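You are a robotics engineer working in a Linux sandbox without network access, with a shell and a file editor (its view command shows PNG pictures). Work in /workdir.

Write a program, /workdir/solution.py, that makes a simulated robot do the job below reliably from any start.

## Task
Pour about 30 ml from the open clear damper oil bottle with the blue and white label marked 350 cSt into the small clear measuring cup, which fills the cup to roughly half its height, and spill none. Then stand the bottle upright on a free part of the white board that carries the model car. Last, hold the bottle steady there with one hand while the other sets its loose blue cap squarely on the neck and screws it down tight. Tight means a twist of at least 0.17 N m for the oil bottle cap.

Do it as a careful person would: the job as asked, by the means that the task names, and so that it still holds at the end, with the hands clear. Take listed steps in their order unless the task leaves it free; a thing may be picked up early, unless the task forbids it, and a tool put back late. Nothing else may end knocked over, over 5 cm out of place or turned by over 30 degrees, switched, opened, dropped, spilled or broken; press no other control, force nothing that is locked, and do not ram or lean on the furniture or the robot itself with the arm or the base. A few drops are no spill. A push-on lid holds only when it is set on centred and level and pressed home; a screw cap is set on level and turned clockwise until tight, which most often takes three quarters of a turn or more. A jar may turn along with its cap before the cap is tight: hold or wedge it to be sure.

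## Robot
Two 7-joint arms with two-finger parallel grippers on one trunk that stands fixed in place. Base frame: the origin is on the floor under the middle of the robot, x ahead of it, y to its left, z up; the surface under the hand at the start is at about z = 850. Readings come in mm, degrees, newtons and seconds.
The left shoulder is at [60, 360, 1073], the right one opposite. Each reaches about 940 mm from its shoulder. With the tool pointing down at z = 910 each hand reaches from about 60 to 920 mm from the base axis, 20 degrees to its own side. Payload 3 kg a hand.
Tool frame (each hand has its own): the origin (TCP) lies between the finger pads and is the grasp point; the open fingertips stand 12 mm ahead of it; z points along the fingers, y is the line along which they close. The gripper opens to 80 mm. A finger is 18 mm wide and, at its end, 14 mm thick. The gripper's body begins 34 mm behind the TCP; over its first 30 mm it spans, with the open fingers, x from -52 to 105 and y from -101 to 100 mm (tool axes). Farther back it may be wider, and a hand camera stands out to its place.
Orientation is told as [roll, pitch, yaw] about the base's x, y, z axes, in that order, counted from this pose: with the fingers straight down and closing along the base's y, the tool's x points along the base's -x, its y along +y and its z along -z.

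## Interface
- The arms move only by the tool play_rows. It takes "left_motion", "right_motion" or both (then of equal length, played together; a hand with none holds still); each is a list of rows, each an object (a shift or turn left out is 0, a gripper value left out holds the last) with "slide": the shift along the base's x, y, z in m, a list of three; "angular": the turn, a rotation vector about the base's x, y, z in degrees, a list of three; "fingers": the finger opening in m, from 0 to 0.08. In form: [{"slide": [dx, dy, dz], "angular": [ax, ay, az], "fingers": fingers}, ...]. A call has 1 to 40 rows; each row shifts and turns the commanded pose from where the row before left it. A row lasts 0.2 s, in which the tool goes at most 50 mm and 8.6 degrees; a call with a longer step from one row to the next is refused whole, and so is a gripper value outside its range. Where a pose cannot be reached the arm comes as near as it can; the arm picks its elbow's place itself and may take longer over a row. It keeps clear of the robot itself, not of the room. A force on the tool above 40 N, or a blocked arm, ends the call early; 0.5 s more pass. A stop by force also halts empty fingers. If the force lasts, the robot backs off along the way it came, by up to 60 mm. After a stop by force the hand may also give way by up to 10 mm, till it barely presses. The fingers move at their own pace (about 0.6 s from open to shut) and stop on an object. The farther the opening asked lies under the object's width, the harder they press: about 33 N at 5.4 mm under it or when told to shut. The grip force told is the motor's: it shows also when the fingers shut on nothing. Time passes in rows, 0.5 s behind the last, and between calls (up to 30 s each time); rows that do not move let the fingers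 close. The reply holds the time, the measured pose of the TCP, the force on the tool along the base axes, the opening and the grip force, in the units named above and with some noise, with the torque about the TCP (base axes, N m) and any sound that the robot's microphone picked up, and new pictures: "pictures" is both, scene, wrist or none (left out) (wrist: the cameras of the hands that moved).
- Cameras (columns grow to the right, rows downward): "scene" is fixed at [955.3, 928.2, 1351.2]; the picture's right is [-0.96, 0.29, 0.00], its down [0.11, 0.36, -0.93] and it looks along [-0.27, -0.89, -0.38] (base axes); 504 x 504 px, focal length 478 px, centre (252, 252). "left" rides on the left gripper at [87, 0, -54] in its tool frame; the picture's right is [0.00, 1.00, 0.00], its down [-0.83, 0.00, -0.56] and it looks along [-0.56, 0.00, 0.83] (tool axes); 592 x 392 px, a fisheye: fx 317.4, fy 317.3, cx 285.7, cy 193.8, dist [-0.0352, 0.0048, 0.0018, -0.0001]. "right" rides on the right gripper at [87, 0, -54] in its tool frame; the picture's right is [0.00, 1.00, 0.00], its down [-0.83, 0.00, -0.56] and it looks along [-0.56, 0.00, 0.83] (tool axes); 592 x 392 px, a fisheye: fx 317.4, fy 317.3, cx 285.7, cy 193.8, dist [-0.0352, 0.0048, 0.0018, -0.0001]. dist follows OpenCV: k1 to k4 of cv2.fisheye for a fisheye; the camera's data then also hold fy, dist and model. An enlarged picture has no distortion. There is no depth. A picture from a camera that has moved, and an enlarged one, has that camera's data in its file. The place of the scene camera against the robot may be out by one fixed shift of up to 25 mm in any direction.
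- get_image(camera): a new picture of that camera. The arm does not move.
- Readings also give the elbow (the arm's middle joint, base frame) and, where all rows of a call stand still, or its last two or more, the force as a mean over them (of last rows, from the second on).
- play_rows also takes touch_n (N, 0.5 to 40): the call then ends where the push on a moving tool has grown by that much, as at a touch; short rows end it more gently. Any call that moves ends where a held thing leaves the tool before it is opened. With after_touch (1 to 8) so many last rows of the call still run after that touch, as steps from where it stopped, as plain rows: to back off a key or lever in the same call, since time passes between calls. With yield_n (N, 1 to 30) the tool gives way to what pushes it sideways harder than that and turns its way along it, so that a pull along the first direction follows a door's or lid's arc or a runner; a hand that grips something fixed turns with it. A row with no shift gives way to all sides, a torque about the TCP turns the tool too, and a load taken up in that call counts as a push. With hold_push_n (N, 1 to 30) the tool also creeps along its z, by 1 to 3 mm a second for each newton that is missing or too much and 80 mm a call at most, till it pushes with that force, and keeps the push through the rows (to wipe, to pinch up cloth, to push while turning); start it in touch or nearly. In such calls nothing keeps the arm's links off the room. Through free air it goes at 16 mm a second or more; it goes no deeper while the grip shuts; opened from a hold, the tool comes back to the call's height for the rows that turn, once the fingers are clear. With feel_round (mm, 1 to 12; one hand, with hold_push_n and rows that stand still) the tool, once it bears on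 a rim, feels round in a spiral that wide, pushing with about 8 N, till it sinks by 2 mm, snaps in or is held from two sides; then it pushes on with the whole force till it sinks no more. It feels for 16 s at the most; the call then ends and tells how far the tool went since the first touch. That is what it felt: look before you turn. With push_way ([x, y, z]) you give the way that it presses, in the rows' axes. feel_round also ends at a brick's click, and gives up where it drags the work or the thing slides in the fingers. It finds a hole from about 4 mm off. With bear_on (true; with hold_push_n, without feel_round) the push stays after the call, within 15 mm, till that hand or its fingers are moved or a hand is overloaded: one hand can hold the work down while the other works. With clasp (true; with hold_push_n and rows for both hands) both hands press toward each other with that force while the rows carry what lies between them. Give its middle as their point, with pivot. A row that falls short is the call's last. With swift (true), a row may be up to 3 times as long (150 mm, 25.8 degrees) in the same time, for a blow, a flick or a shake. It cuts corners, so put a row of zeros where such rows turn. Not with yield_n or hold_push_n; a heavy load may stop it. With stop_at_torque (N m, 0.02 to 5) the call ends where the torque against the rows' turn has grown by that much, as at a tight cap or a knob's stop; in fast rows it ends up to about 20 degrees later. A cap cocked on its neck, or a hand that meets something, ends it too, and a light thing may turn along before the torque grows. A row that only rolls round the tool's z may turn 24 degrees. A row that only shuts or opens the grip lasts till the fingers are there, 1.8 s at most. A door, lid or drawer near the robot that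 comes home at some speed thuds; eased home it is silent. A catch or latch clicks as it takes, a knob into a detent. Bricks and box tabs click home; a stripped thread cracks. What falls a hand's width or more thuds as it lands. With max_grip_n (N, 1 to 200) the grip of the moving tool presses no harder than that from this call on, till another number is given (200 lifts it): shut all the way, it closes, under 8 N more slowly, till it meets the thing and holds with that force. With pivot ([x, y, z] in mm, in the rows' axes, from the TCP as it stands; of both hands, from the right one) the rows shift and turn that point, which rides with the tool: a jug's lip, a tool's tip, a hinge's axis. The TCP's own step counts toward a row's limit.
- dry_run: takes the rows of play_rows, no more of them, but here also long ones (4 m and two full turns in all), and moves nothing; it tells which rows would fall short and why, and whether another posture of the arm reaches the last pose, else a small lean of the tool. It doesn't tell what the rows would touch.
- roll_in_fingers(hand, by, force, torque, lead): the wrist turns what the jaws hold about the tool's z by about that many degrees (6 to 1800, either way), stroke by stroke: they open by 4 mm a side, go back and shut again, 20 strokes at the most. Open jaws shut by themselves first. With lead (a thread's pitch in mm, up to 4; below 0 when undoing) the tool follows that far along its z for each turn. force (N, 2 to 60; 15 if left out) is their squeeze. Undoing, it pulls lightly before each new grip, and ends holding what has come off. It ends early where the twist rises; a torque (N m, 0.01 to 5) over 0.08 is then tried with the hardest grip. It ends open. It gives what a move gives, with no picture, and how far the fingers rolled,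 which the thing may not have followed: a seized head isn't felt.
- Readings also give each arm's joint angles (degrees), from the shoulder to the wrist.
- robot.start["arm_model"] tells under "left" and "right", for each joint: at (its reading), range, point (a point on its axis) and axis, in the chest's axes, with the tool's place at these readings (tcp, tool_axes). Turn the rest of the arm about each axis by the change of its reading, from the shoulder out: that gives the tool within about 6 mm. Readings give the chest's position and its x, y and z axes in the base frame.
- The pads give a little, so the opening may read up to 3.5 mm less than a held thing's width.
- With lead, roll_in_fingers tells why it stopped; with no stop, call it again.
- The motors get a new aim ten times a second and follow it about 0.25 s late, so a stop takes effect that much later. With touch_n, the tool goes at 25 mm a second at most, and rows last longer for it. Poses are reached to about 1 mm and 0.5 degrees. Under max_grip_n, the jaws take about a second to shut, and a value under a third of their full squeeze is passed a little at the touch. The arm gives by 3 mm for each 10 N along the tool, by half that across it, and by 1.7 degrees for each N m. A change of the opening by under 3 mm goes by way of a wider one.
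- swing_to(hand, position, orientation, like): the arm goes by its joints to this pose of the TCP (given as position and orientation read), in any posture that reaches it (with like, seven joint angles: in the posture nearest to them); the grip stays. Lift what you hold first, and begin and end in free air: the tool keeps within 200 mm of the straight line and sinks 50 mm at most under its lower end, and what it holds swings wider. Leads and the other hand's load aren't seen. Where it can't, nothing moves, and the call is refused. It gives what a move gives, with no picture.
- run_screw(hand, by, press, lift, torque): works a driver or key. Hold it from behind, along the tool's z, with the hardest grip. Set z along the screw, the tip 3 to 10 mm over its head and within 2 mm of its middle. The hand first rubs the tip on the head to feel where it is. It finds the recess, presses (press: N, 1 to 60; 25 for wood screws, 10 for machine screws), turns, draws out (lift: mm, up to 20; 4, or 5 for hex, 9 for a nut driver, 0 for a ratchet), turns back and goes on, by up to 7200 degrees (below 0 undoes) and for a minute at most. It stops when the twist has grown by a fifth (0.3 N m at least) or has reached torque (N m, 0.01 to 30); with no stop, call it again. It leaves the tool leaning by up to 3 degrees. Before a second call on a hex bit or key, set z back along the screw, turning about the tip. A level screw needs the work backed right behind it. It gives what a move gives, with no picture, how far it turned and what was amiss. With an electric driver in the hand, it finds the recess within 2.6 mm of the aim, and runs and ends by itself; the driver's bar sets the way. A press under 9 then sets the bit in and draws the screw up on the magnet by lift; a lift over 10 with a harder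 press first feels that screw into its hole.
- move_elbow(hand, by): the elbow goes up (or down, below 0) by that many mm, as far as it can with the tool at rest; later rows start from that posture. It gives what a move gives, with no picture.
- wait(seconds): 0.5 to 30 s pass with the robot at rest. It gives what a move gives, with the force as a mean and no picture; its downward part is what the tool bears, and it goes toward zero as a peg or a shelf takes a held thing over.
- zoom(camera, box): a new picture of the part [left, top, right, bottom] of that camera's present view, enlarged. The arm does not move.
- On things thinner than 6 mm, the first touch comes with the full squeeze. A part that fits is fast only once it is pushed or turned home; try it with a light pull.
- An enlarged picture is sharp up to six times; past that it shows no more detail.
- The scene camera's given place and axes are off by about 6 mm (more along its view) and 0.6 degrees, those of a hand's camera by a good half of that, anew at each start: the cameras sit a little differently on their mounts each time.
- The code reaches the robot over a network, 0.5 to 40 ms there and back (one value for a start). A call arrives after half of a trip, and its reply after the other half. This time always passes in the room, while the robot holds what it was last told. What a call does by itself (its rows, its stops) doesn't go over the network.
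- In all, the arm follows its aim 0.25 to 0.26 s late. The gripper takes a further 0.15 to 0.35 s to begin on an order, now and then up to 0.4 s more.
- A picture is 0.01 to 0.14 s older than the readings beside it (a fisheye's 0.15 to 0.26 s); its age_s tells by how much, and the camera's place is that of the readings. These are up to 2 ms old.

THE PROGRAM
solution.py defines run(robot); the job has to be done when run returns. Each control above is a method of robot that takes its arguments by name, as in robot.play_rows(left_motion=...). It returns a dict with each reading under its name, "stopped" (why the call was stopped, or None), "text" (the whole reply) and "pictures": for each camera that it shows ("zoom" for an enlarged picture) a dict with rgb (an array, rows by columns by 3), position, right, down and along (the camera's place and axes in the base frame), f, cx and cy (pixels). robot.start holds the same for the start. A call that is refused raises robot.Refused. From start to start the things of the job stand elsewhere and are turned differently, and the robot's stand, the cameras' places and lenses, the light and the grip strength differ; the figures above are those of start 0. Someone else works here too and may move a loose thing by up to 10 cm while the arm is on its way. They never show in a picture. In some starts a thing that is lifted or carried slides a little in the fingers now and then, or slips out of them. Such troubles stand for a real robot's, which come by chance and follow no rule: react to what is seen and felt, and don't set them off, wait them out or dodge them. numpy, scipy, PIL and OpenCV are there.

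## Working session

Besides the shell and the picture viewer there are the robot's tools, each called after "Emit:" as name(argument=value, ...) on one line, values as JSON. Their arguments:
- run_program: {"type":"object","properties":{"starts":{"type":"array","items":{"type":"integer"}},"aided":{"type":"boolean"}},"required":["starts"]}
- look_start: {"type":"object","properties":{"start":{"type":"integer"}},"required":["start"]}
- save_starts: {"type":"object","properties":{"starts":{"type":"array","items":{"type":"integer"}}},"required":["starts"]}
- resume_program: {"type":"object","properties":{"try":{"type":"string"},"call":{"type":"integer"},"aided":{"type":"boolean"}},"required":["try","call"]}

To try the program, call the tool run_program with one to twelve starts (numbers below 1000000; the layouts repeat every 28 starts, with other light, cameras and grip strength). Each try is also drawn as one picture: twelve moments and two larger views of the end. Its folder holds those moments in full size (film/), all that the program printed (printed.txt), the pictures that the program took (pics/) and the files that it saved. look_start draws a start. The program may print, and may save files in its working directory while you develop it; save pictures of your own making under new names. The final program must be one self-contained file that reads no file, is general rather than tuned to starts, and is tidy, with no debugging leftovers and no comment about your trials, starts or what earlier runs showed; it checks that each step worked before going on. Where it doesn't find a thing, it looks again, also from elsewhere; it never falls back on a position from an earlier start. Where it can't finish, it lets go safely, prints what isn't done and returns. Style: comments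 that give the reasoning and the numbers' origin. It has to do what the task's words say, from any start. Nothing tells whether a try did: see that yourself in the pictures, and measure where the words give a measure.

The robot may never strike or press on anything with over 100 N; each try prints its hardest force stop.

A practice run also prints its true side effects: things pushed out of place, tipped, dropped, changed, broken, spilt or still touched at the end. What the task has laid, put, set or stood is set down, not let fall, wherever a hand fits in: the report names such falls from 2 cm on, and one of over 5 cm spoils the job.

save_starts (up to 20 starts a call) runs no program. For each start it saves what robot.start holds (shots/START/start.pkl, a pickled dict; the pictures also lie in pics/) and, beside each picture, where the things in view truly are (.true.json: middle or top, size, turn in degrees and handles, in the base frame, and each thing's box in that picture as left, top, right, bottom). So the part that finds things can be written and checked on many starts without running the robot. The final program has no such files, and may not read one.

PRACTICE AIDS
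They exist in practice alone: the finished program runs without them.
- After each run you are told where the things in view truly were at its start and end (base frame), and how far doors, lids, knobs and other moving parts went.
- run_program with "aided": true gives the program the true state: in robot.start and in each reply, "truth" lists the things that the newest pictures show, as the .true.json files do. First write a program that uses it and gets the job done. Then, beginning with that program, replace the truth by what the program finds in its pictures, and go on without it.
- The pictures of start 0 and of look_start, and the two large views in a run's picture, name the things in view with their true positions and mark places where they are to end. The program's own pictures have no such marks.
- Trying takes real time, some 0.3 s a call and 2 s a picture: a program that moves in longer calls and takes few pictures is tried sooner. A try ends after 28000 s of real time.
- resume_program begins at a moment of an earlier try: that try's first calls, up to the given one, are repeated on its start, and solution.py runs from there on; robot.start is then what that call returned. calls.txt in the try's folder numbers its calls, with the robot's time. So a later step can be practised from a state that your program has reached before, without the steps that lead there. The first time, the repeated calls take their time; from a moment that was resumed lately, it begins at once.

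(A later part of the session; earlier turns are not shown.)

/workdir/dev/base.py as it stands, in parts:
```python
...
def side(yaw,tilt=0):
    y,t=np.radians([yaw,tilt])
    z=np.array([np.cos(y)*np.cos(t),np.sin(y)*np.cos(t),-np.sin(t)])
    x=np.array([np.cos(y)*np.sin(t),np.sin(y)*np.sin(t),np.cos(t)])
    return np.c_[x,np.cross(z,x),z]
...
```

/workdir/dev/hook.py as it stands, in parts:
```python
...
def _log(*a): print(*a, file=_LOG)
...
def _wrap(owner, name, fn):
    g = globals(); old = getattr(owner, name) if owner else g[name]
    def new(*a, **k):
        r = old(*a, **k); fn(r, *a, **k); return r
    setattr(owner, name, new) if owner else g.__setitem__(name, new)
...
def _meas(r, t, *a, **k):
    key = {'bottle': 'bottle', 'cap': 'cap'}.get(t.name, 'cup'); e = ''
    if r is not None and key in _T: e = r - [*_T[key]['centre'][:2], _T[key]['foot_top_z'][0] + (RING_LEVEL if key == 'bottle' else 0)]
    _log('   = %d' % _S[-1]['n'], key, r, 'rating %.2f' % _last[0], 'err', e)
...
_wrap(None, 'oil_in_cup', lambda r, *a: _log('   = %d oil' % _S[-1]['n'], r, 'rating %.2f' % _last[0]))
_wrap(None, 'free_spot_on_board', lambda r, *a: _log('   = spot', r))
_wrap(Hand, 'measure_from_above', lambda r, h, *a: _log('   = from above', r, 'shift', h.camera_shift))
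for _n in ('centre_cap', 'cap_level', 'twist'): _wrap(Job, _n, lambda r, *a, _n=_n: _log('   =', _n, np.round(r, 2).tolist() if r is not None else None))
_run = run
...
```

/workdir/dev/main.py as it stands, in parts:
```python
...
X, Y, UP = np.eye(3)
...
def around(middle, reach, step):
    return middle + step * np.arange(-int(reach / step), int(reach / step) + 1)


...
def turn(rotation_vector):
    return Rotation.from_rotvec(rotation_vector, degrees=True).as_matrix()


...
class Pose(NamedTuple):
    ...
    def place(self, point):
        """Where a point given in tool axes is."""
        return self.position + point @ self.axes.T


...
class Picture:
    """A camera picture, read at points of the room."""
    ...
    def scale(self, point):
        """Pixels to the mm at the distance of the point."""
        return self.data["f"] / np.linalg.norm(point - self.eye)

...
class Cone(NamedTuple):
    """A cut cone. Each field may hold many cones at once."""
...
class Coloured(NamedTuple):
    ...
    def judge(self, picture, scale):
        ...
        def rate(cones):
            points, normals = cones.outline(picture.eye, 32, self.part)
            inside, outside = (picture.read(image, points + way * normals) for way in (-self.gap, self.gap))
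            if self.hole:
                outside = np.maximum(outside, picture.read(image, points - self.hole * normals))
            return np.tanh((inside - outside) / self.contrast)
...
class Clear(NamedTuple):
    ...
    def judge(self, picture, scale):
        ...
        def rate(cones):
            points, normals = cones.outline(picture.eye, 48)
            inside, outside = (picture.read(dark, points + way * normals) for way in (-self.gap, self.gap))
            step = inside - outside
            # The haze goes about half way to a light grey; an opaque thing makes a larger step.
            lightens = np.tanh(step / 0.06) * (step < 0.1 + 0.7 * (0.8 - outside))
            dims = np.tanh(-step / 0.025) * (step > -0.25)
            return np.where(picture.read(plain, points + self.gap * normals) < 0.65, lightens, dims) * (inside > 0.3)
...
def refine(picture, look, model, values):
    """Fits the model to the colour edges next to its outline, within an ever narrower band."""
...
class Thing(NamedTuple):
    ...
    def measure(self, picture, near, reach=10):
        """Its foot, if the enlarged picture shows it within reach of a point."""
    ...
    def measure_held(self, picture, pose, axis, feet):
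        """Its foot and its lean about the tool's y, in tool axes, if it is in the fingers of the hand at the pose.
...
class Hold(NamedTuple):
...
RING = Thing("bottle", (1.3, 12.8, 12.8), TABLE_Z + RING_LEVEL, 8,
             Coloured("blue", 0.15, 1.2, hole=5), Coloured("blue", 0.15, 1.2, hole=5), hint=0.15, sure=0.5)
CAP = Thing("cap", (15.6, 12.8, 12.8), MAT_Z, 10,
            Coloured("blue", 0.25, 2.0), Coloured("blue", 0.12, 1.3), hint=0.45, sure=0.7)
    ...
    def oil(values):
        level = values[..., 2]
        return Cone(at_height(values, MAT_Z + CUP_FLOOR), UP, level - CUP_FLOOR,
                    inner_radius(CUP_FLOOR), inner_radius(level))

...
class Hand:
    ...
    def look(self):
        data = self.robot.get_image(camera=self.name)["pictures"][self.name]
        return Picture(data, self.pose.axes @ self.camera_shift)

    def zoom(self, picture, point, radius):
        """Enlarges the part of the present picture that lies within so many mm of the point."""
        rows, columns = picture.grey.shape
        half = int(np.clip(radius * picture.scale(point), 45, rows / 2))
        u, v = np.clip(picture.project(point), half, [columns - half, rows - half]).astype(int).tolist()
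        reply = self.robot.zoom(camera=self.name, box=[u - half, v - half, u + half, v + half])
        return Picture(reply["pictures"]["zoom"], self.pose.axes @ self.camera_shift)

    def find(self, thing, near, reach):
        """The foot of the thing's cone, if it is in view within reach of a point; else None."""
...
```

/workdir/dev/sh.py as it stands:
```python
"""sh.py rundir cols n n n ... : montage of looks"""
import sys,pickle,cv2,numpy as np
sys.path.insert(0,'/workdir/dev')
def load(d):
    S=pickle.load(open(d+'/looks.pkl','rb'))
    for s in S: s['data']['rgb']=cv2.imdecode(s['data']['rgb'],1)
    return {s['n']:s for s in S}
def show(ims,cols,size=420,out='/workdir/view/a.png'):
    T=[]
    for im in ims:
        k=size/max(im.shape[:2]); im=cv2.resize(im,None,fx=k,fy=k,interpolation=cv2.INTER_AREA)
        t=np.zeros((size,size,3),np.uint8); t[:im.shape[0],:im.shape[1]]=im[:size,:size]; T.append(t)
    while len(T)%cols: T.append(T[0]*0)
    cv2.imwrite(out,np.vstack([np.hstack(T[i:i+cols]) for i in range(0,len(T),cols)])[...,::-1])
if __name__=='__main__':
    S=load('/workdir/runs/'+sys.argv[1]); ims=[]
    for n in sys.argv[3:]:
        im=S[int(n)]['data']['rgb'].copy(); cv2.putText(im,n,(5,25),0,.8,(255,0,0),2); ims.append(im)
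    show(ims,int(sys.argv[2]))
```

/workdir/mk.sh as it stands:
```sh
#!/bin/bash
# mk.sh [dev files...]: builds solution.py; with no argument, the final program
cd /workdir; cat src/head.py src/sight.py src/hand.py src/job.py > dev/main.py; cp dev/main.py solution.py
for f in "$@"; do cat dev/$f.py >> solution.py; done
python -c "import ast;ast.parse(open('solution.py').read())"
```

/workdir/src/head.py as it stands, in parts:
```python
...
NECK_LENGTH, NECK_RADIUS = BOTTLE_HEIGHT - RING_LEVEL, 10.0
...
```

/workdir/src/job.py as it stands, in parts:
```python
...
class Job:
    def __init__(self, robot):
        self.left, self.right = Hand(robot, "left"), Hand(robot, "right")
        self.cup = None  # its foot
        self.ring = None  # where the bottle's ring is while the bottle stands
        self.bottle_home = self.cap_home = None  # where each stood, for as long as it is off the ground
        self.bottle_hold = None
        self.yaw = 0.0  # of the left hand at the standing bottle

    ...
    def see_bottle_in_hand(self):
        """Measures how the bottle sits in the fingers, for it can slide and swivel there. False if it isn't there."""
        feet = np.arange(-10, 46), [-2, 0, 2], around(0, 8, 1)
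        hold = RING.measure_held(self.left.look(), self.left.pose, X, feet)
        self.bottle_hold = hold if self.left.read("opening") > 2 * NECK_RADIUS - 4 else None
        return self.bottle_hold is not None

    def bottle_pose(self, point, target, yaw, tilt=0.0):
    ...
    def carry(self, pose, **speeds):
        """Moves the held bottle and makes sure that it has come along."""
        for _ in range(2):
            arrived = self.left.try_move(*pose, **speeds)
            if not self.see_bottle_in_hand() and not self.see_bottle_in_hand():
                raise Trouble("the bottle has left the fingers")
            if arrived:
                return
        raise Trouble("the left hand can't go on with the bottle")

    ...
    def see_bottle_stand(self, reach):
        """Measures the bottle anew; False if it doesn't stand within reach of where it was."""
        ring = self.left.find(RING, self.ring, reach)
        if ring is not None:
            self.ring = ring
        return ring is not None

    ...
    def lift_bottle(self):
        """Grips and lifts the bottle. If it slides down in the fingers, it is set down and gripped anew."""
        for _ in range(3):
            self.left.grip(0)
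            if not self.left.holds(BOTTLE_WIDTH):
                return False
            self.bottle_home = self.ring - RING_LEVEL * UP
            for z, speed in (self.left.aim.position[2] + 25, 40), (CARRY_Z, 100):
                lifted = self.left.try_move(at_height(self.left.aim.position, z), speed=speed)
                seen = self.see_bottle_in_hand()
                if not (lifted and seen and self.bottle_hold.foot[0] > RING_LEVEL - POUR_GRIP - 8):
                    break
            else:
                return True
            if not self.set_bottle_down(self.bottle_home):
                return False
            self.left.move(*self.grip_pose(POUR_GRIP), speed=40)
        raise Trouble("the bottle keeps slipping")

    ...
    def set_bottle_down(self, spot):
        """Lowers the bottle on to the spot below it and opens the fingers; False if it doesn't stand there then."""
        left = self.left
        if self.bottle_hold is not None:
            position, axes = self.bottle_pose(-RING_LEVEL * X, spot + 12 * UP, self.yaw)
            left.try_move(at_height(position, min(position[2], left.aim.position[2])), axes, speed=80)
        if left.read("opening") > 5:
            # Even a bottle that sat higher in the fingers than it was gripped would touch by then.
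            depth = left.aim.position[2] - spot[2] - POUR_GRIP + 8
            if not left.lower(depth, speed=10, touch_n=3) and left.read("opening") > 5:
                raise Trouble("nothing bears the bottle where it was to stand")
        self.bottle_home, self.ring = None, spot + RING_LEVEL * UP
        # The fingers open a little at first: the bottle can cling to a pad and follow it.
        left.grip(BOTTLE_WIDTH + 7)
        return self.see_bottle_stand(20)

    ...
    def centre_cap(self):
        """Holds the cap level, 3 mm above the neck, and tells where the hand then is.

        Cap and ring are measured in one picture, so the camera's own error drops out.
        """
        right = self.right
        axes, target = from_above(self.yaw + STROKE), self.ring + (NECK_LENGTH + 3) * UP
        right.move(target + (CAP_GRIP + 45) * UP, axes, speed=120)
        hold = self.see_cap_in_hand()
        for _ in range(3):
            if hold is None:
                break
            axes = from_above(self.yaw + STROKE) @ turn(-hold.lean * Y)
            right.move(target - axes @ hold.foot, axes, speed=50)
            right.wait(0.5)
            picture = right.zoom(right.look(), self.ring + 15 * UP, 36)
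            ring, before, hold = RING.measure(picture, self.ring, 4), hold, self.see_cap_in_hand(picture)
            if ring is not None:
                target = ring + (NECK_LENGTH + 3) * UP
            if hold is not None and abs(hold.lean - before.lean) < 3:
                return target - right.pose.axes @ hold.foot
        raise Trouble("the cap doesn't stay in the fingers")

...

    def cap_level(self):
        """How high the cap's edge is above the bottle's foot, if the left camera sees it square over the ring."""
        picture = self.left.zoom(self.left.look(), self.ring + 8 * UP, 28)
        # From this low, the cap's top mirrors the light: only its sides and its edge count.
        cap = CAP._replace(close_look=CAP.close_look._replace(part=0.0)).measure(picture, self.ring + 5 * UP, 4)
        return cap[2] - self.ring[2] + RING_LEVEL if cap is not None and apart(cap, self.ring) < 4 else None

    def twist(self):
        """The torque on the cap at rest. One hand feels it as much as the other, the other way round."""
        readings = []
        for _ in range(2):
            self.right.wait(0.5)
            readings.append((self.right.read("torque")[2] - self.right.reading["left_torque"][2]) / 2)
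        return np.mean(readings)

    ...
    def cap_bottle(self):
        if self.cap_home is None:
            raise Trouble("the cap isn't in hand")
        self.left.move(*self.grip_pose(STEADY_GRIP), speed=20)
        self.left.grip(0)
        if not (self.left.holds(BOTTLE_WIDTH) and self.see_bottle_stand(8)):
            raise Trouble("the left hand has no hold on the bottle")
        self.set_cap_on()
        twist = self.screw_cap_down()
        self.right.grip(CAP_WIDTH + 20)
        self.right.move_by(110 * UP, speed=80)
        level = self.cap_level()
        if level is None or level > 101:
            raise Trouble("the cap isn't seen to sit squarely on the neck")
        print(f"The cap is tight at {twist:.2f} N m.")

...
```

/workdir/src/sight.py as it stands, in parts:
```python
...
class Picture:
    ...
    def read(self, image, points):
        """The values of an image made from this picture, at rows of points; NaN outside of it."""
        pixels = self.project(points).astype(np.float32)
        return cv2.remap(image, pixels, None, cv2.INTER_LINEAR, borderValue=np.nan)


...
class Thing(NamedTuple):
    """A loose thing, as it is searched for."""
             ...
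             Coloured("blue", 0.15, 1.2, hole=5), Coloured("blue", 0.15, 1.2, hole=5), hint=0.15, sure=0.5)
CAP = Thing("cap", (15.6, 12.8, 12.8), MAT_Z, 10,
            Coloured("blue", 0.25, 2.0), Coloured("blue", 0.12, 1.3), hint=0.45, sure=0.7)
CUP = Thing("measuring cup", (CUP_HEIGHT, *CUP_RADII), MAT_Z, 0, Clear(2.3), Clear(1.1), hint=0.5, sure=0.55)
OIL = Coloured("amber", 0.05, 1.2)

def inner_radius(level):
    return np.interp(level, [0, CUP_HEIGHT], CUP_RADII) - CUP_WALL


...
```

View /workdir/view/a.png

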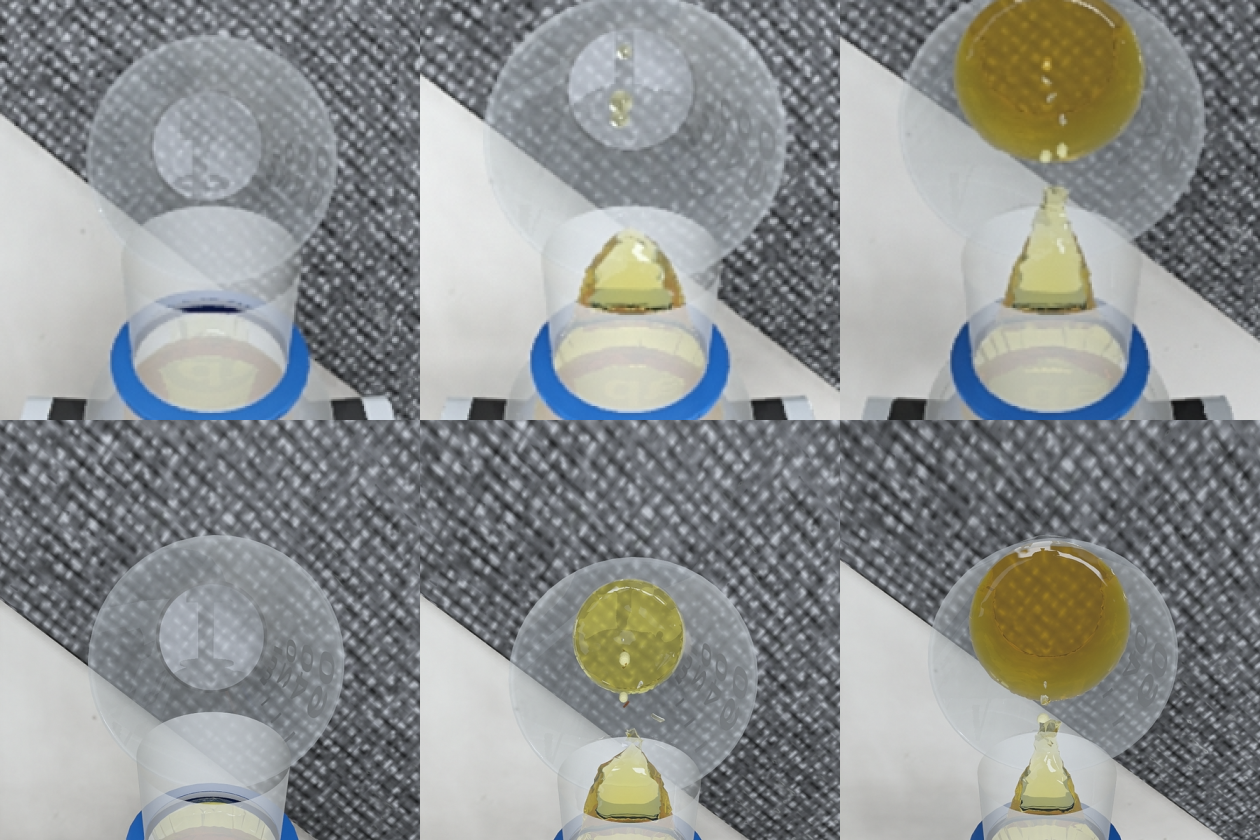

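```bash
cd /workdir; cat > dev/u1.py <<'E'
import sys; sys.path.insert(0,'dev')
from sh import *
import main as m
from main import *
np.set_printoptions(precision=2,suppress=True,linewidth=200)
S=load('runs/'+sys.argv[1])
def pic(s): return Picture(s['data'],s['pose'][1]@s['shift'])
feet = np.arange(-10, 46), [-2, 0, 2], around(0, 8, 1)
for n in (25,29,31,35,41,46,51,56,61,66,72):
    s=S[n]; p=pic(s); o=[]
    for part in (1,0.5,0.3):
        T=RING._replace(close_look=RING.close_look._replace(part=part),sure=0)
        h=T.measure_held(p,Pose(*s['pose']),X,feet)
        pose=Pose(*s['pose'])
        c=Cone(pose.place(h.foot)[None],(pose.axes@turn(h.lean*Y)@X)[None],*T.shape)
        o.append(f"{h.foot} {h.lean:.1f} r{np.nan_to_num(T.close_look.judge(p,p.scale(c.foot))(c)).mean():.2f}")
    print(n,*o,sep=' | ')
s=S[120]; p=pic(s)
for part in (1,0.7,0.5,0.3,0.1):
    T=RING._replace(close_look=RING.close_look._replace(part=part),sure=0)
    f=T.measure(p,np.array([735,-69,960.8]),4); print(part,f,rate(p,T.close_look,T.upright,f[None]))
for n in 157,160,163:
    p=pic(S[n])
    T=CAP._replace(shape=(19.8,12.8,12.8),sure=0)
    f=T.measure(p,np.array([735,-69,960.8]),4); print(n,f,rate(p,T.close_look,T.upright,f[None]))
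    mod=lambda v: Cone(v[...,:3],UP,v[...,3],12.8,12.8)
    print(refine(p,T.close_look,mod,np.r_[f,19.8]))
E
python dev/u1.py 018_start1
```

```text
25 | [31.42 -0.37  0.04] -0.0 r0.93 | [31.45 -0.37  0.02] -0.0 r0.97 | [31.42 -0.36 -0.04] -0.6 r0.99
29 | [31.48 -0.61  0.92] -0.2 r0.94 | [31.46 -0.6   0.93] -0.3 r0.96 | [31.46 -0.59  0.92] -0.4 r1.00
31 | [30.81 -0.61 -0.7 ] -0.1 r0.88 | [30.87 -0.62 -0.78] -0.4 r0.96 | [30.8  -0.61 -0.78] -0.8 r1.00
35 | [30.57 -0.58 -0.81] -0.2 r0.79 | [30.59 -0.57 -0.79] 0.0 r0.94 | [30.57 -0.57 -0.81] -0.2 r1.00
41 | [30.21 -0.59 -1.04] -0.7 r0.54 | [30.23 -0.6  -1.01] -0.3 r0.95 | [30.21 -0.57 -1.04] -0.7 r1.00
46 | [30.26 -0.38 -0.65] -0.7 r0.54 | [30.35 -0.38 -0.69] -0.5 r0.94 | [30.28 -0.37 -0.66] -0.6 r1.00
51 | [30.25 -0.14 -1.  ] -1.2 r0.55 | [30.31 -0.14 -0.92] -0.3 r0.94 | [30.26 -0.13 -0.95] -0.8 r1.00
56 | [30.12 -0.81 -0.77] -1.0 r0.54 | [30.16 -0.82 -0.74] -0.7 r0.94 | [30.09 -0.8  -0.73] -0.9 r1.00
61 | [30.01 -0.54 -0.81] -0.9 r0.57 | [30.07 -0.53 -0.82] -0.6 r0.93 | [29.92 -0.53 -0.77] -1.1 r0.99
66 | [29.56 -0.7  -1.04] -0.9 r0.57 | [29.61 -0.7  -1.05] -0.9 r0.93 | [29.52 -0.7  -1.02] -1.0 r0.99
72 | [31.05 -0.52 -0.34] -0.3 r0.88 | [31.05 -0.52 -0.33] -0.2 r0.96 | [31.09 -0.51 -0.38] -0.3 r1.00
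1 [734.2  -69.45 961.43] [0.59]
0.7 [734.18 -69.47 961.46] [0.7]
0.5 [734.17 -69.49 961.5 ] [0.88]
0.3 [734.15 -69.52 961.54] [0.96]
0.1 [734.1  -69.59 961.64] [0.97]
157 [733.79 -69.18 961.53] [0.99]
[734.13 -69.08 960.99  20.25]
160 [734.34 -69.11 961.46] [0.99]
[734.63 -69.01 960.99  20.22]
163 [734.31 -69.12 961.46] [0.98]
[734.66 -68.99 960.9   20.25]
```

```bash
cd /workdir; python - <<'E'
import re
def sub(f,a,b):
    s=open(f).read(); assert s.count(a)==1,(f,a,s.count(a)); open(f,'w').write(s.replace(a,b))
sub('src/sight.py','''CAP = Thing("cap"''','''# Oil in the neck, or a cap held over it, hides the ring's far side.
HALF_RING = RING._replace(close_look=RING.close_look._replace(part=0.5), sure=0.6)
CAP = Thing("cap"''')
sub('src/sight.py','''CUP = Thing("measuring''','''# Screwed down, the cap makes one blue outline with the ring, 20.2 mm high; merely set on, 2 mm more.
CAPPED = CAP._replace(name="capped bottle", shape=(20.2, 12.8, 12.8), z_reach=4)
CUP = Thing("measuring''')
sub('src/job.py','''        self.bottle_hold = None
        self.yaw''','''        self.bottle_hold = None  # how it was last seen to sit in the fingers
        self.mark = RING  # what the standing bottle is known by
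        self.yaw''')
sub('src/job.py','''        hold = RING.measure_held(self.left.look(), self.left.pose, X, feet)
        self.bottle_hold = hold if self.left.read("opening") > 2 * NECK_RADIUS - 4 else None
        return self.bottle_hold is not None
''','''        hold = HALF_RING.measure_held(self.left.look(), self.left.pose, X, feet)
        if hold is None or self.left.read("opening") < 2 * NECK_RADIUS - 4:
            return False
        self.bottle_hold = hold
        return True
''')
sub('src/job.py','''self.left.find(RING, self.ring, reach)''','''self.left.find(self.mark, self.ring, reach)''')
sub('src/job.py','''        if self.bottle_hold is not None:
            position, axes''','''        if self.see_bottle_in_hand():
            position, axes''')
sub('src/job.py','''            self.see_bottle_in_hand()
            self.set_bottle_down(self.bottle_home)''','''            self.set_bottle_down(self.bottle_home)''')
sub('src/job.py','''RING.measure(picture, self.ring, 4), hold''','''HALF_RING.measure(picture, self.ring, 4), hold''')
sub('src/job.py','''                self.cap_home = None
                return
''','''                self.cap_home, self.mark = None, CAPPED
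                return
''')
a=open('src/job.py').read(); i=a.index('    def cap_level(self)'); j=a.index('    def twist(self)')
a=a[:i]+'''    def cap_is_home(self):
        """Whether the left camera sees the cap square over the ring and all the way down."""
        picture = self.left.zoom(self.left.look(), self.ring + 10 * UP, 30)
        ring = CAPPED.measure(picture, self.ring, 4)
        return ring is not None and height_of(picture, CAPPED, ring) < CAPPED.shape[0] + 1

'''+a[j:]
open('src/job.py','w').write(a)
sub('src/job.py','''        level = self.cap_level()
        if level is None or level > 101:
''','''        if not self.cap_is_home():
''')
sub('src/sight.py','''def inner_radius(level):''','''def height_of(picture, thing, foot):
    """The height of a standing thing as the picture shows it."""
    def model(values):
        return Cone(values[..., :3], UP, values[..., 3], *thing.shape[1:])

    return refine(picture, thing.close_look, model, np.r_[foot, thing.shape[0]])[3]


def inner_radius(level):''')
sub('dev/hook.py',"'cap_level', ","")
sub('dev/hook.py',"_wrap(None, 'free_spot","_wrap(None, 'height_of', lambda r, *a: _log('   = height', r))\n_wrap(None, 'free_spot")
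sub('dev/hook.py',"{'bottle': 'bottle', 'cap': 'cap'}.get","{'bottle': 'bottle', 'capped bottle': 'bottle', 'cap': 'cap'}.get")
E
./mk.sh hook
```

```text
(no output)
```

Emit:
run_program(starts=[16,20,22,10,4,7], aided=true)

```text
start 16: the program ran to its end; ended at 215 s after 168 calls; force stops 0; side effects: none; picture: runs/019_start16/film.png
truly, at the start (base frame, mm): damper oil bottle middle [532.0, -113.0, 905.0], turned 102.0 degrees; measuring cup middle [689.0, 328.0, 882.0], turned -98.0 degrees; set-up board middle [908.0, 50.0, 860.0], turned -90.0 degrees; rear axle middle [749.0, 42.0, 904.0], turned to 0.0 degrees (shut 0.0, open 360.0); cleaning swab middle [815.0, 302.0, 855.0], turned -22.0 degrees; wheel hub middle [749.0, 4.0, 904.0], turned to 0.0 degrees (shut 0.0, open 360.0); battery pack middle [750.0, 470.0, 862.0], turned -83.0 degrees; minus battery lead middle [851.0, 69.0, 903.0]; battery pack middle [818.0, 425.0, 862.0], turned -86.0 degrees; gear grease lid middle [892.0, 156.0, 884.0], turned -87.0 degrees; model car chassis middle [873.0, 50.0, 918.0], turned -90.0 degrees; jar holder middle [892.0, 156.0, 879.0], turned -108.0 degrees; gear grease jar middle [892.0, 156.0, 877.0], turned -87.0 degrees; oil bottle cap middle [680.0, -170.0, 861.0], turned -90.0 degrees; car stand middle [840.0, 56.0, 877.0], turned -90.0 degrees; tie rod middle [918.0, 71.0, 916.0], turned to 0.0 degrees (shut -15.0, open 15.0)
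truly, at the end (base frame, mm): damper oil bottle middle [724.0, -64.0, 922.0], turned 105.0 degrees; measuring cup middle [689.0, 328.0, 882.0], turned -98.0 degrees; set-up board middle [908.0, 50.0, 860.0], turned -90.0 degrees; oil bottle cap middle [724.0, -64.0, 973.0], turned 58.0 degrees; wheel hub middle [749.0, 4.0, 904.0], turned to 0.0 degrees (shut 0.0, open 360.0); pinion gear middle [771.0, 17.0, 907.0], turned to -0.0 degrees (shut 0.0, open 360.0); rear axle middle [749.0, 42.0, 904.0], turned to 0.0 degrees (shut 0.0, open 360.0); spur gear middle [760.0, -254.0, 859.0], turned -90.0 degrees; parts tray middle [760.0, -280.0, 863.0], turned -90.0 degrees; plus battery plug middle [822.0, 85.0, 913.0], turned -69.0 degrees; model car chassis middle [873.0, 50.0, 918.0], turned -90.0 degrees; plus battery lead middle [853.0, 78.0, 914.0]; minus battery lead middle [851.0, 69.0, 903.0]; car stand middle [840.0, 56.0, 877.0], turned -90.0 degrees; minus battery plug middle [829.0, 80.0, 891.0], turned -127.0 degrees; spur gear middle [760.0, -304.0, 859.0], turned -90.0 degrees
truly, parts that move: rear axle turns from 0 (shut) to 360 (open) degrees: 0 at the start, 0 to 0 on the way, 0 at the end; wheel hub turns from 0 (shut) to 360 (open) degrees: 0 at the start, 0 to 0 on the way, 0 at the end; tie rod turns from -15 (shut) to 15 (open) degrees: 0 at the start, 0 to 0 on the way, -0 at the end; tie rod turns from -15 (shut) to 15 (open) degrees: 0 at the start, 0 to 0 on the way, 0 at the end; tie rod turns from -15 (shut) to 15 (open) degrees: -0 at the start, -0 to -0 on the way, -0 at the end; pinion gear turns from 0 (shut) to 360 (open) degrees: -0 at the start, -0 to -0 on the way, -0 at the end; steering knuckle turns from -8 (shut) to 95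 (open) degrees: 0 at the start, 0 to 0 on the way, 0 at the end; car power switch slides from 0 (shut) to 4 (open) mm: 0 at the start, 0 to 0 on the way, 0 at the end
Poured about 30 ml.
The bottle stands on the board.
The cap is tight at 0.29 N m.

start 20: the program ran to its end; ended at 209 s after 163 calls; force stops 0; side effects: none; picture: runs/019_start20/film.png
truly, at the start (base frame, mm): damper oil bottle middle [499.0, -87.0, 905.0], turned -89.0 degrees; measuring cup middle [624.0, 383.0, 882.0], turned 149.0 degrees; set-up board middle [858.0, 50.0, 860.0], turned -90.0 degrees; oil bottle cap middle [630.0, -170.0, 861.0], turned -90.0 degrees; rear axle middle [699.0, 42.0, 904.0], turned to 0.0 degrees (shut 0.0, open 360.0); pinion gear middle [721.0, 17.0, 907.0], turned to -0.0 degrees (shut 0.0, open 360.0); spur gear middle [710.0, -254.0, 859.0], turned -90.0 degrees; wheel hub middle [699.0, 4.0, 904.0], turned to 0.0 degrees (shut 0.0, open 360.0); parts tray middle [710.0, -280.0, 863.0], turned -90.0 degrees; plus battery lead middle [803.0, 78.0, 914.0]; spur gear middle [710.0, -304.0, 859.0], turned -90.0 degrees; cleaning swab middle [765.0, 302.0, 855.0], turned -22.0 degrees; model car chassis middle [823.0, 50.0, 918.0], turned -90.0 degrees; gear grease lid middle [842.0, 156.0, 884.0], turned -87.0 degrees; car stand middle [790.0, 56.0, 877.0], turned -90.0 degrees; jar holder middle [842.0, 156.0, 879.0], turned -108.0 degrees
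truly, at the end (base frame, mm): damper oil bottle middle [678.0, -65.0, 922.0], turned -89.0 degrees; measuring cup middle [624.0, 383.0, 882.0], turned 149.0 degrees; set-up board middle [858.0, 50.0, 860.0], turned -90.0 degrees; oil bottle cap middle [678.0, -65.0, 973.0], turned 61.0 degrees; wheel hub middle [699.0, 4.0, 904.0], turned to 0.0 degrees (shut 0.0, open 360.0); pinion gear middle [721.0, 17.0, 907.0], turned to -0.0 degrees (shut 0.0, open 360.0); rear axle middle [699.0, 42.0, 904.0], turned to 0.0 degrees (shut 0.0, open 360.0); spur gear middle [710.0, -254.0, 859.0], turned -90.0 degrees; plus battery plug middle [772.0, 85.0, 913.0], turned -69.0 degrees; parts tray middle [710.0, -280.0, 863.0], turned -90.0 degrees; model car chassis middle [823.0, 50.0, 918.0], turned -90.0 degrees; plus battery lead middle [803.0, 78.0, 914.0]; minus battery lead middle [801.0, 69.0, 903.0]; car stand middle [790.0, 56.0, 877.0], turned -90.0 degrees; minus battery plug middle [779.0, 80.0, 891.0], turned -127.0 degrees; spur gear middle [710.0, -304.0, 859.0], turned -90.0 degrees
truly, parts that move: rear axle turns from 0 (shut) to 360 (open) degrees: 0 at the start, 0 to 0 on the way, 0 at the end; pinion gear turns from 0 (shut) to 360 (open) degrees: -0 at the start, -0 to -0 on the way, -0 at the end; wheel hub turns from 0 (shut) to 360 (open) degrees: 0 at the start, 0 to 0 on the way, 0 at the end; lap timer reset key slides from 0 (shut) to 1 (open) mm: -0 at the start, -0 to -0 on the way, -0 at the end; tie rod turns from -15 (shut) to 15 (open) degrees: 0 at the start, 0 to 0 on the way, -0 at the end; tie rod turns from -15 (shut) to 15 (open) degrees: 0 at the start, 0 to 0 on the way, 0 at the end; tie rod turns from -15 (shut) to 15 (open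) degrees: -0 at the start, -0 to -0 on the way, -0 at the end; steering knuckle turns from -8 (shut) to 95 (open) degrees: 0 at the start, 0 to 0 on the way, 0 at the end
Poured about 29 ml.
The bottle stands on the board.
The cap is tight at 0.28 N m.

start 22: the program ran to its end; ended at 216 s after 171 calls; force stops 0; side effects: none; picture: runs/019_start22/film.png
truly, at the start (base frame, mm): damper oil bottle middle [539.0, 215.0, 905.0], turned -161.0 degrees; measuring cup middle [649.0, 292.0, 882.0], turned 140.0 degrees; set-up board middle [858.0, 50.0, 860.0], turned -90.0 degrees; oil bottle cap middle [630.0, -170.0, 861.0], turned -90.0 degrees; wheel hub middle [699.0, 4.0, 904.0], turned to 0.0 degrees (shut 0.0, open 360.0); pinion gear middle [721.0, 17.0, 907.0], turned to -0.0 degrees (shut 0.0, open 360.0); rear axle middle [699.0, 42.0, 904.0], turned to 0.0 degrees (shut 0.0, open 360.0); spur gear middle [710.0, -254.0, 859.0], turned -90.0 degrees; parts tray middle [710.0, -280.0, 863.0], turned -90.0 degrees; spur gear middle [710.0, -304.0, 859.0], turned -90.0 degrees; model car chassis middle [823.0, 50.0, 918.0], turned -90.0 degrees; plus battery lead middle [803.0, 78.0, 914.0]; car stand middle [790.0, 56.0, 877.0], turned -90.0 degrees; tie rod middle [884.0, 33.0, 914.0], turned to -0.0 degrees (shut -15.0, open 15.0); tie rod middle [868.0, 71.0, 916.0], turned to 0.0 degrees (shut -15.0, open 15.0); nut driver middle [906.0, -216.0, 862.0], turned 65.0 degrees
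truly, at the end (base frame, mm): damper oil bottle middle [681.0, -67.0, 922.0], turned 152.0 degrees; measuring cup middle [649.0, 292.0, 882.0], turned 140.0 degrees; set-up board middle [858.0, 50.0, 860.0], turned -90.0 degrees; oil bottle cap middle [681.0, -67.0, 973.0], turned 54.0 degrees; wheel hub middle [699.0, 4.0, 904.0], turned to 0.0 degrees (shut 0.0, open 360.0); pinion gear middle [721.0, 17.0, 907.0], turned to -0.0 degrees (shut 0.0, open 360.0); rear axle middle [699.0, 42.0, 904.0], turned to 0.0 degrees (shut 0.0, open 360.0); spur gear middle [710.0, -254.0, 859.0], turned -90.0 degrees; parts tray middle [710.0, -280.0, 863.0], turned -90.0 degrees; plus battery plug middle [772.0, 85.0, 913.0], turned -69.0 degrees; model car chassis middle [823.0, 50.0, 918.0], turned -90.0 degrees; plus battery lead middle [803.0, 78.0, 914.0]; minus battery lead middle [801.0, 69.0, 903.0]; car stand middle [790.0, 56.0, 877.0], turned -90.0 degrees; minus battery plug middle [779.0, 80.0, 891.0], turned -127.0 degrees; spur gear middle [710.0, -304.0, 859.0], turned -90.0 degrees
truly, parts that move: wheel hub turns from 0 (shut) to 360 (open) degrees: 0 at the start, 0 to 0 on the way, 0 at the end; pinion gear turns from 0 (shut) to 360 (open) degrees: -0 at the start, -0 to -0 on the way, -0 at the end; rear axle turns from 0 (shut) to 360 (open) degrees: 0 at the start, 0 to 0 on the way, 0 at the end; tie rod turns from -15 (shut) to 15 (open) degrees: -0 at the start, -0 to -0 on the way, -0 at the end; tie rod turns from -15 (shut) to 15 (open) degrees: 0 at the start, 0 to 0 on the way, 0 at the end; lap timer reset key slides from 0 (shut) to 1 (open) mm: -0 at the start, -0 to -0 on the way, -0 at the end; tie rod turns from -15 (shut) to 15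 (open) degrees: 0 at the start, 0 to 0 on the way, -0 at the end; steering knuckle turns from -8 (shut) to 95 (open) degrees: 0 at the start, 0 to 0 on the way, 0 at the end
Poured about 30 ml.
The bottle stands on the board.
The cap is tight at 0.28 N m.

start 10: the program ran to its end; ended at 209 s after 163 calls; force stops 0; side effects: none; picture: runs/019_start10/film.png
truly, at the start (base frame, mm): damper oil bottle middle [500.0, 257.0, 905.0], turned 53.0 degrees; measuring cup middle [663.0, 388.0, 882.0], turned 114.0 degrees; set-up board middle [858.0, 100.0, 860.0], turned -90.0 degrees; wheel hub middle [699.0, 54.0, 904.0], turned to 0.0 degrees (shut 0.0, open 360.0); oil bottle cap middle [630.0, -120.0, 861.0], turned -90.0 degrees; rear axle middle [699.0, 92.0, 904.0], turned to 0.0 degrees (shut 0.0, open 360.0); battery pack middle [700.0, 520.0, 862.0], turned -83.0 degrees; spur gear middle [710.0, -204.0, 859.0], turned -90.0 degrees; parts tray middle [710.0, -230.0, 863.0], turned -90.0 degrees; plus battery lead middle [803.0, 128.0, 914.0]; model car chassis middle [823.0, 100.0, 918.0], turned -90.0 degrees
truly, at the end (base frame, mm): damper oil bottle middle [682.0, -19.0, 922.0], turned 7.0 degrees; measuring cup middle [663.0, 388.0, 882.0], turned 114.0 degrees; set-up board middle [858.0, 100.0, 860.0], turned -90.0 degrees; oil bottle cap middle [682.0, -19.0, 973.0], turned 82.0 degrees; wheel hub middle [699.0, 54.0, 904.0], turned to 0.0 degrees (shut 0.0, open 360.0); pinion gear middle [721.0, 67.0, 907.0], turned to -0.0 degrees (shut 0.0, open 360.0); rear axle middle [699.0, 92.0, 904.0], turned to 0.0 degrees (shut 0.0, open 360.0); spur gear middle [710.0, -204.0, 859.0], turned -90.0 degrees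; parts tray middle [710.0, -230.0, 863.0], turned -90.0 degrees; plus battery plug middle [772.0, 135.0, 913.0], turned -69.0 degrees; model car chassis middle [823.0, 100.0, 918.0], turned -90.0 degrees; plus battery lead middle [803.0, 128.0, 914.0]; minus battery lead middle [801.0, 119.0, 903.0]; car stand middle [790.0, 106.0, 877.0], turned -90.0 degrees; spur gear middle [710.0, -254.0, 859.0], turned -90.0 degrees; tie rod middle [885.0, 83.0, 914.0], turned to -0.0 degrees (shut -15.0, open 15.0)
truly, parts that move: wheel hub turns from 0 (shut) to 360 (open) degrees: 0 at the start, 0 to 0 on the way, 0 at the end; rear axle turns from 0 (shut) to 360 (open) degrees: 0 at the start, 0 to 0 on the way, 0 at the end; tie rod turns from -15 (shut) to 15 (open) degrees: 0 at the start, 0 to 0 on the way, -0 at the end; pinion gear turns from 0 (shut) to 360 (open) degrees: -0 at the start, -0 to -0 on the way, -0 at the end; stub axle turns from 0 (shut) to 360 (open) degrees: -0 at the start, -0 to -0 on the way, -0 at the end; tie rod turns from -15 (shut) to 15 (open) degrees: -0 at the start, -0 to -0 on the way, -0 at the end; tie rod turns from -15 (shut) to 15 (open) degrees: 0 at the start, 0 to 0 on the way, 0 at the end
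Poured about 30 ml.
The bottle stands on the board.
The cap is tight at 0.29 N m.

start 4: the program ran to its end; ended at 225 s after 177 calls; force stops 0; side effects: none; picture: runs/019_start4/film.png
truly, at the start (base frame, mm): damper oil bottle middle [514.0, 74.0, 905.0], turned 38.0 degrees; measuring cup middle [663.0, 309.0, 882.0], turned 99.0 degrees; set-up board middle [858.0, 100.0, 860.0], turned -90.0 degrees; oil bottle cap middle [630.0, -120.0, 861.0], turned -90.0 degrees; spur gear middle [710.0, -204.0, 859.0], turned -90.0 degrees; parts tray middle [710.0, -230.0, 863.0], turned -90.0 degrees; spur gear middle [710.0, -254.0, 859.0], turned -90.0 degrees; wheel hub middle [699.0, 54.0, 904.0], turned to 0.0 degrees (shut 0.0, open 360.0); pinion gear middle [721.0, 67.0, 907.0], turned to -0.0 degrees (shut 0.0, open 360.0); rear axle middle [699.0, 92.0, 904.0], turned to 0.0 degrees (shut 0.0, open 360.0); nut driver middle [906.0, -165.0, 862.0], turned 65.0 degrees; hex driver middle [865.0, -326.0, 938.0], turned -90.0 degrees; dusting brush middle [688.0, -394.0, 858.0], turned -20.0 degrees; model car chassis middle [823.0, 100.0, 918.0], turned -90.0 degrees; plus battery lead middle [803.0, 128.0, 914.0]; hex driver middle [865.0, -362.0, 938.0], turned -90.0 degrees
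truly, at the end (base frame, mm): damper oil bottle middle [686.0, -16.0, 922.0], turned 29.0 degrees; measuring cup middle [663.0, 309.0, 882.0], turned 99.0 degrees; set-up board middle [858.0, 100.0, 860.0], turned -90.0 degrees; oil bottle cap middle [686.0, -16.0, 973.0], turned 50.0 degrees; wheel hub middle [699.0, 54.0, 904.0], turned to 0.0 degrees (shut 0.0, open 360.0); pinion gear middle [721.0, 67.0, 907.0], turned to -0.0 degrees (shut 0.0, open 360.0); rear axle middle [699.0, 92.0, 904.0], turned to 0.0 degrees (shut 0.0, open 360.0); spur gear middle [710.0, -204.0, 859.0], turned -90.0 degrees; parts tray middle [710.0, -230.0, 863.0], turned -90.0 degrees; plus battery plug middle [772.0, 135.0, 913.0], turned -69.0 degrees; model car chassis middle [823.0, 100.0, 918.0], turned -90.0 degrees; car stand middle [790.0, 106.0, 877.0], turned -90.0 degrees; plus battery lead middle [803.0, 128.0, 914.0]; minus battery lead middle [801.0, 119.0, 903.0]; spur gear middle [710.0, -254.0, 859.0], turned -90.0 degrees; tie rod middle [884.0, 83.0, 914.0], turned to -0.0 degrees (shut -15.0, open 15.0)
truly, parts that move: wheel hub turns from 0 (shut) to 360 (open) degrees: 0 at the start, 0 to 0 on the way, 0 at the end; pinion gear turns from 0 (shut) to 360 (open) degrees: -0 at the start, -0 to -0 on the way, -0 at the end; rear axle turns from 0 (shut) to 360 (open) degrees: 0 at the start, 0 to 0 on the way, 0 at the end; tie rod turns from -15 (shut) to 15 (open) degrees: 0 at the start, 0 to 0 on the way, 0 at the end; tie rod turns from -15 (shut) to 15 (open) degrees: -0 at the start, -0 to -0 on the way, -0 at the end; car power switch slides from 0 (shut) to 4 (open) mm: 0 at the start, 0 to 0 on the way, 0 at the end; tie rod turns from -15 (shut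) to 15 (open) degrees: 0 at the start, 0 to 0 on the way, -0 at the end; stub axle turns from 0 (shut) to 360 (open) degrees: -0 at the start, -0 to -0 on the way, -0 at the end
Poured about 30 ml.
The bottle stands on the board.
The cap is tight at 0.30 N m.

start 7: the program ran to its end; ended at 220 s after 168 calls; force stops 0; side effects: none; picture: runs/019_start7/film.png
truly, at the start (base frame, mm): damper oil bottle middle [530.0, -246.0, 905.0], turned 161.0 degrees; measuring cup middle [623.0, 231.0, 882.0], turned 177.0 degrees; set-up board middle [858.0, 0.0, 860.0], turned -90.0 degrees; rear axle middle [699.0, -8.0, 904.0], turned to 0.0 degrees (shut 0.0, open 360.0); pinion gear middle [721.0, -33.0, 907.0], turned to -0.0 degrees (shut 0.0, open 360.0); wheel hub middle [699.0, -46.0, 904.0], turned to 0.0 degrees (shut 0.0, open 360.0); plus battery lead middle [803.0, 28.0, 914.0]; minus battery lead middle [801.0, 19.0, 903.0]; model car chassis middle [823.0, 0.0, 918.0], turned -90.0 degrees; car stand middle [790.0, 6.0, 877.0], turned -90.0 degrees; gear grease lid middle [842.0, 106.0, 884.0], turned -87.0 degrees; cleaning swab middle [765.0, 252.0, 855.0], turned -22.0 degrees; jar holder middle [842.0, 106.0, 879.0], turned -108.0 degrees; gear grease jar middle [842.0, 106.0, 877.0], turned -87.0 degrees; dusting brush middle [688.0, -494.0, 858.0], turned -20.0 degrees; tie rod middle [868.0, 21.0, 916.0], turned to 0.0 degrees (shut -15.0, open 15.0)
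truly, at the end (base frame, mm): damper oil bottle middle [677.0, -121.0, 922.0], turned -161.0 degrees; measuring cup middle [623.0, 231.0, 882.0], turned 177.0 degrees; set-up board middle [858.0, 0.0, 860.0], turned -90.0 degrees; oil bottle cap middle [677.0, -121.0, 972.0], turned 76.0 degrees; wheel hub middle [699.0, -46.0, 904.0], turned to 0.0 degrees (shut 0.0, open 360.0); pinion gear middle [721.0, -33.0, 907.0], turned to -0.0 degrees (shut 0.0, open 360.0); rear axle middle [699.0, -8.0, 904.0], turned to 0.0 degrees (shut 0.0, open 360.0); spur gear middle [710.0, -304.0, 859.0], turned -90.0 degrees; parts tray middle [710.0, -330.0, 863.0], turned -90.0 degrees; plus battery plug middle [772.0, 35.0, 913.0], turned -69.0 degrees; model car chassis middle [823.0, 0.0, 918.0], turned -90.0 degrees; plus battery lead middle [803.0, 28.0, 914.0]; minus battery lead middle [801.0, 19.0, 903.0]; spur gear middle [710.0, -354.0, 859.0], turned -90.0 degrees; minus battery plug middle [779.0, 30.0, 891.0], turned -127.0 degrees; car stand middle [790.0, 6.0, 877.0], turned -90.0 degrees
truly, parts that move: rear axle turns from 0 (shut) to 360 (open) degrees: 0 at the start, 0 to 0 on the way, 0 at the end; pinion gear turns from 0 (shut) to 360 (open) degrees: -0 at the start, -0 to -0 on the way, -0 at the end; wheel hub turns from 0 (shut) to 360 (open) degrees: 0 at the start, 0 to 0 on the way, 0 at the end; tie rod turns from -15 (shut) to 15 (open) degrees: 0 at the start, 0 to 0 on the way, -0 at the end; tie rod turns from -15 (shut) to 15 (open) degrees: 0 at the start, 0 to 0 on the way, 0 at the end; tie rod turns from -15 (shut) to 15 (open) degrees: -0 at the start, -0 to -0 on the way, -0 at the end; lap timer reset key slides from 0 (shut)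 to 1 (open) mm: -0 at the start, -0 to -0 on the way, -0 at the end; transmitter steering wheel turns from 0 (shut) to 35 (open) degrees: 0 at the start, 0 to 0 on the way, 0 at the end
Poured about 30 ml.
The bottle stands on the board.
The cap is tight at 0.28 N m.
```

```bash
cd /workdir; cat > dev/dg.py <<'E'
"""digest of logs"""
import sys,re,glob,numpy as np
np.set_printoptions(precision=1,suppress=True,linewidth=200)
def nums(s): return [float(x) for x in re.findall(r'-?\d+\.?\d*',s)]
for d in [d for g in sys.argv[1:] for d in sorted(glob.glob('/workdir/runs/'+g))]:
    L=open(d+'/log.txt').read().split('\n'); o=[]; R={}; hb=[];hc=[];oil=[];tw=[];sh=[];ev=[];who='';cen=None;maxF=0
    for l in L:
        m=re.match(r'(\d+) (\w+) ([lr]) (\S+) t ([\d.]+) \[(.*?)\] F \[(.*?)\]',l)
        if m:
            who=m[4].split('<')[0]; p=np.array(nums(m[6])); maxF=max(maxF,np.linalg.norm(nums(m[7])))
            if 'STOP' in l or "['" in l:
                if who=='set_cap_on': ev.append(f"{m[1]}:cap{'FEEL' if 'sank' in l or 'felt' in l or 'since' in l else ''} dz{p[2]-cen[2]:.1f} d{(p-cen)[:2]}")
                elif not ((who=='set_bottle_down' and 'force on the tool changed' in l) or (who=='screw_cap_down' and 'torque grew' in l)): ev.append(f"{m[1]}:{who} {l[l.index(' o '):][:150]}")
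        if 'REFUSED' in l: ev.append(l[:200])
        m=re.match(r'   = (\d+) (held \w+|\w+) (.*) rating (-?[\d.]+)',l)
        if m:
            k=m[2]
            if k=='oil': oil.append(m[3][:4]); continue
            if m[3].startswith('None'): ev.append(f'{m[1]}:no {k}({who}) {m[4]}')
            else: R[k]=min(R.get(k,1),float(m[4]))
            if k.startswith('held') and not m[3].startswith('None'): (hb if 'bottle' in k else hc).append((int(m[1]),np.array(nums(m[3]))))
        if '= twist' in l: tw.append(l.split()[-1])
        if '= from above' in l: sh.append(l[l.index('shift')+6:])
        if '= centre_cap' in l: cen=np.array(nums(l))
        if '= height' in l: o.append('h%.1f'%nums(l)[0])
        if '= spot' in l: o.append(l[5:])
    for H,n in (hb,'bottle'),(hc,'cap'):
        for (i,a),(j,b) in zip(H,H[1:]):
            if np.abs(a-b).max()>2.5: ev.append(f'{j}:SLIP {n} {b-a}')
    print(d.split('/')[-1],' '.join(f'{k}{v}' for k,v in R.items()),'shift',*sh,'maxF %.0f'%maxF)
    print('    oil',*oil,'twist',*tw,*o); print('    '+'; '.join(ev))
E
python dev/dg.py '018*' '019*'
```

```text
018_start1 cup0.83 bottle0.59 held bottle0.54 cap0.94 held cap0.9 shift [-3.1 -0.6  4.5] [ 7.5  1.6 -6.1] maxF 5
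    oil None 5.37 14.0 21.2 26.7 29.9 twist 0.18 0.21 0.24 0.3 spot [734. -70. 867.]
    124:cap dz-2.9 d[0.6 0.2]; 125:capFEEL dz-12.6 d[1.3 0.8]; 160:no bottle(leave_bottle) 0.27; 163:no bottle(leave_bottle) 0.23
019_start10 cup0.79 bottle0.89 held bottle0.92 cap0.91 held cap0.79 shift [ 5.5 -1.8  0.4] [-0.   0.1  3. ] maxF 6
    oil None 6.64 15.2 24.7 28.9 twist 0.18 0.2 0.25 0.29 spot [684. -14. 867.] h20.3
    121:cap dz-3.0 d[0.2 0.6]; 122:capFEEL dz-12.7 d[0.2 0.8]
019_start16 cup0.86 bottle0.87 held bottle0.94 cap0.91 held cap0.87 shift [ 1.3 -0.9  2.1] [-4.  -1.3 -3.8] maxF 4
    oil None 5.37 13.9 22.8 26.8 28.9 twist 0.19 0.23 0.26 0.29 spot [724. -68. 867.] h20.1
    126:cap dz-3.1 d[ 0.2 -1.2]; 127:capFEEL dz-12.5 d[0.3 1. ]
019_start20 cup0.73 bottle0.82 held bottle0.94 cap0.92 held cap0.85 shift [-3.3  1.2  1.5] [ 0.7 -1.2 -3.5] maxF 6
    oil None 6.27 16.7 24.1 28.4 twist 0.18 0.2 0.24 0.28 spot [678. -66. 867.] h20.2
    121:cap dz-3.0 d[-0.4 -0.8]; 122:capFEEL dz-12.7 d[1.1 1.4]
019_start22 cup0.86 bottle0.87 held bottle0.94 cap0.94 held cap0.86 shift [  7.2   1.1 -10. ] [-2.2  3.2 -1.1] maxF 5
    oil None 5.37 14.1 22.8 27.3 28.8 twist 0.18 0.22 0.26 0.19 0.24 0.28 spot [678. -68. 867.] h20.1
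    123:cap dz-3.1 d[-0.  -0.1]; 124:capFEEL dz-12.5 d[1.1 2. ]
019_start4 cup0.68 bottle0.86 held bottle0.93 cap0.94 held cap0.8 shift [-5.1 -0.1  3.4] [ 4.5 -1.1 -1. ] maxF 6
    oil None 6.29 17.1 23.3 27.1 28.9 twist 0.19 0.22 0.25 0.3 spot [684. -16. 867.] h20.2
    136:cap dz-12.2 d[0.2 0.9]; 35:SLIP bottle [10.7  0.2  0.5  0.9]; 51:SLIP bottle [-2.8  0.1  0.2  0.8]; 114:SLIP bottle [-5.  -0.2 -0.2 -1.1]
019_start7 cup0.72 bottle0.72 held bottle0.85 cap0.95 held cap0.81 shift [-1.1 -0.9  0.9] [-1.6 -1.6  3.8] maxF 6
    oil None 5.37 13.4 22.0 27.0 29.1 twist 0.18 0.21 0.24 0.26 0.28 spot [ 682. -116.  867.] h20.2
    123:cap dz-2.8 d[-0.  -0.6]; 124:capFEEL dz-12.4 d[1.4 1.2]
```

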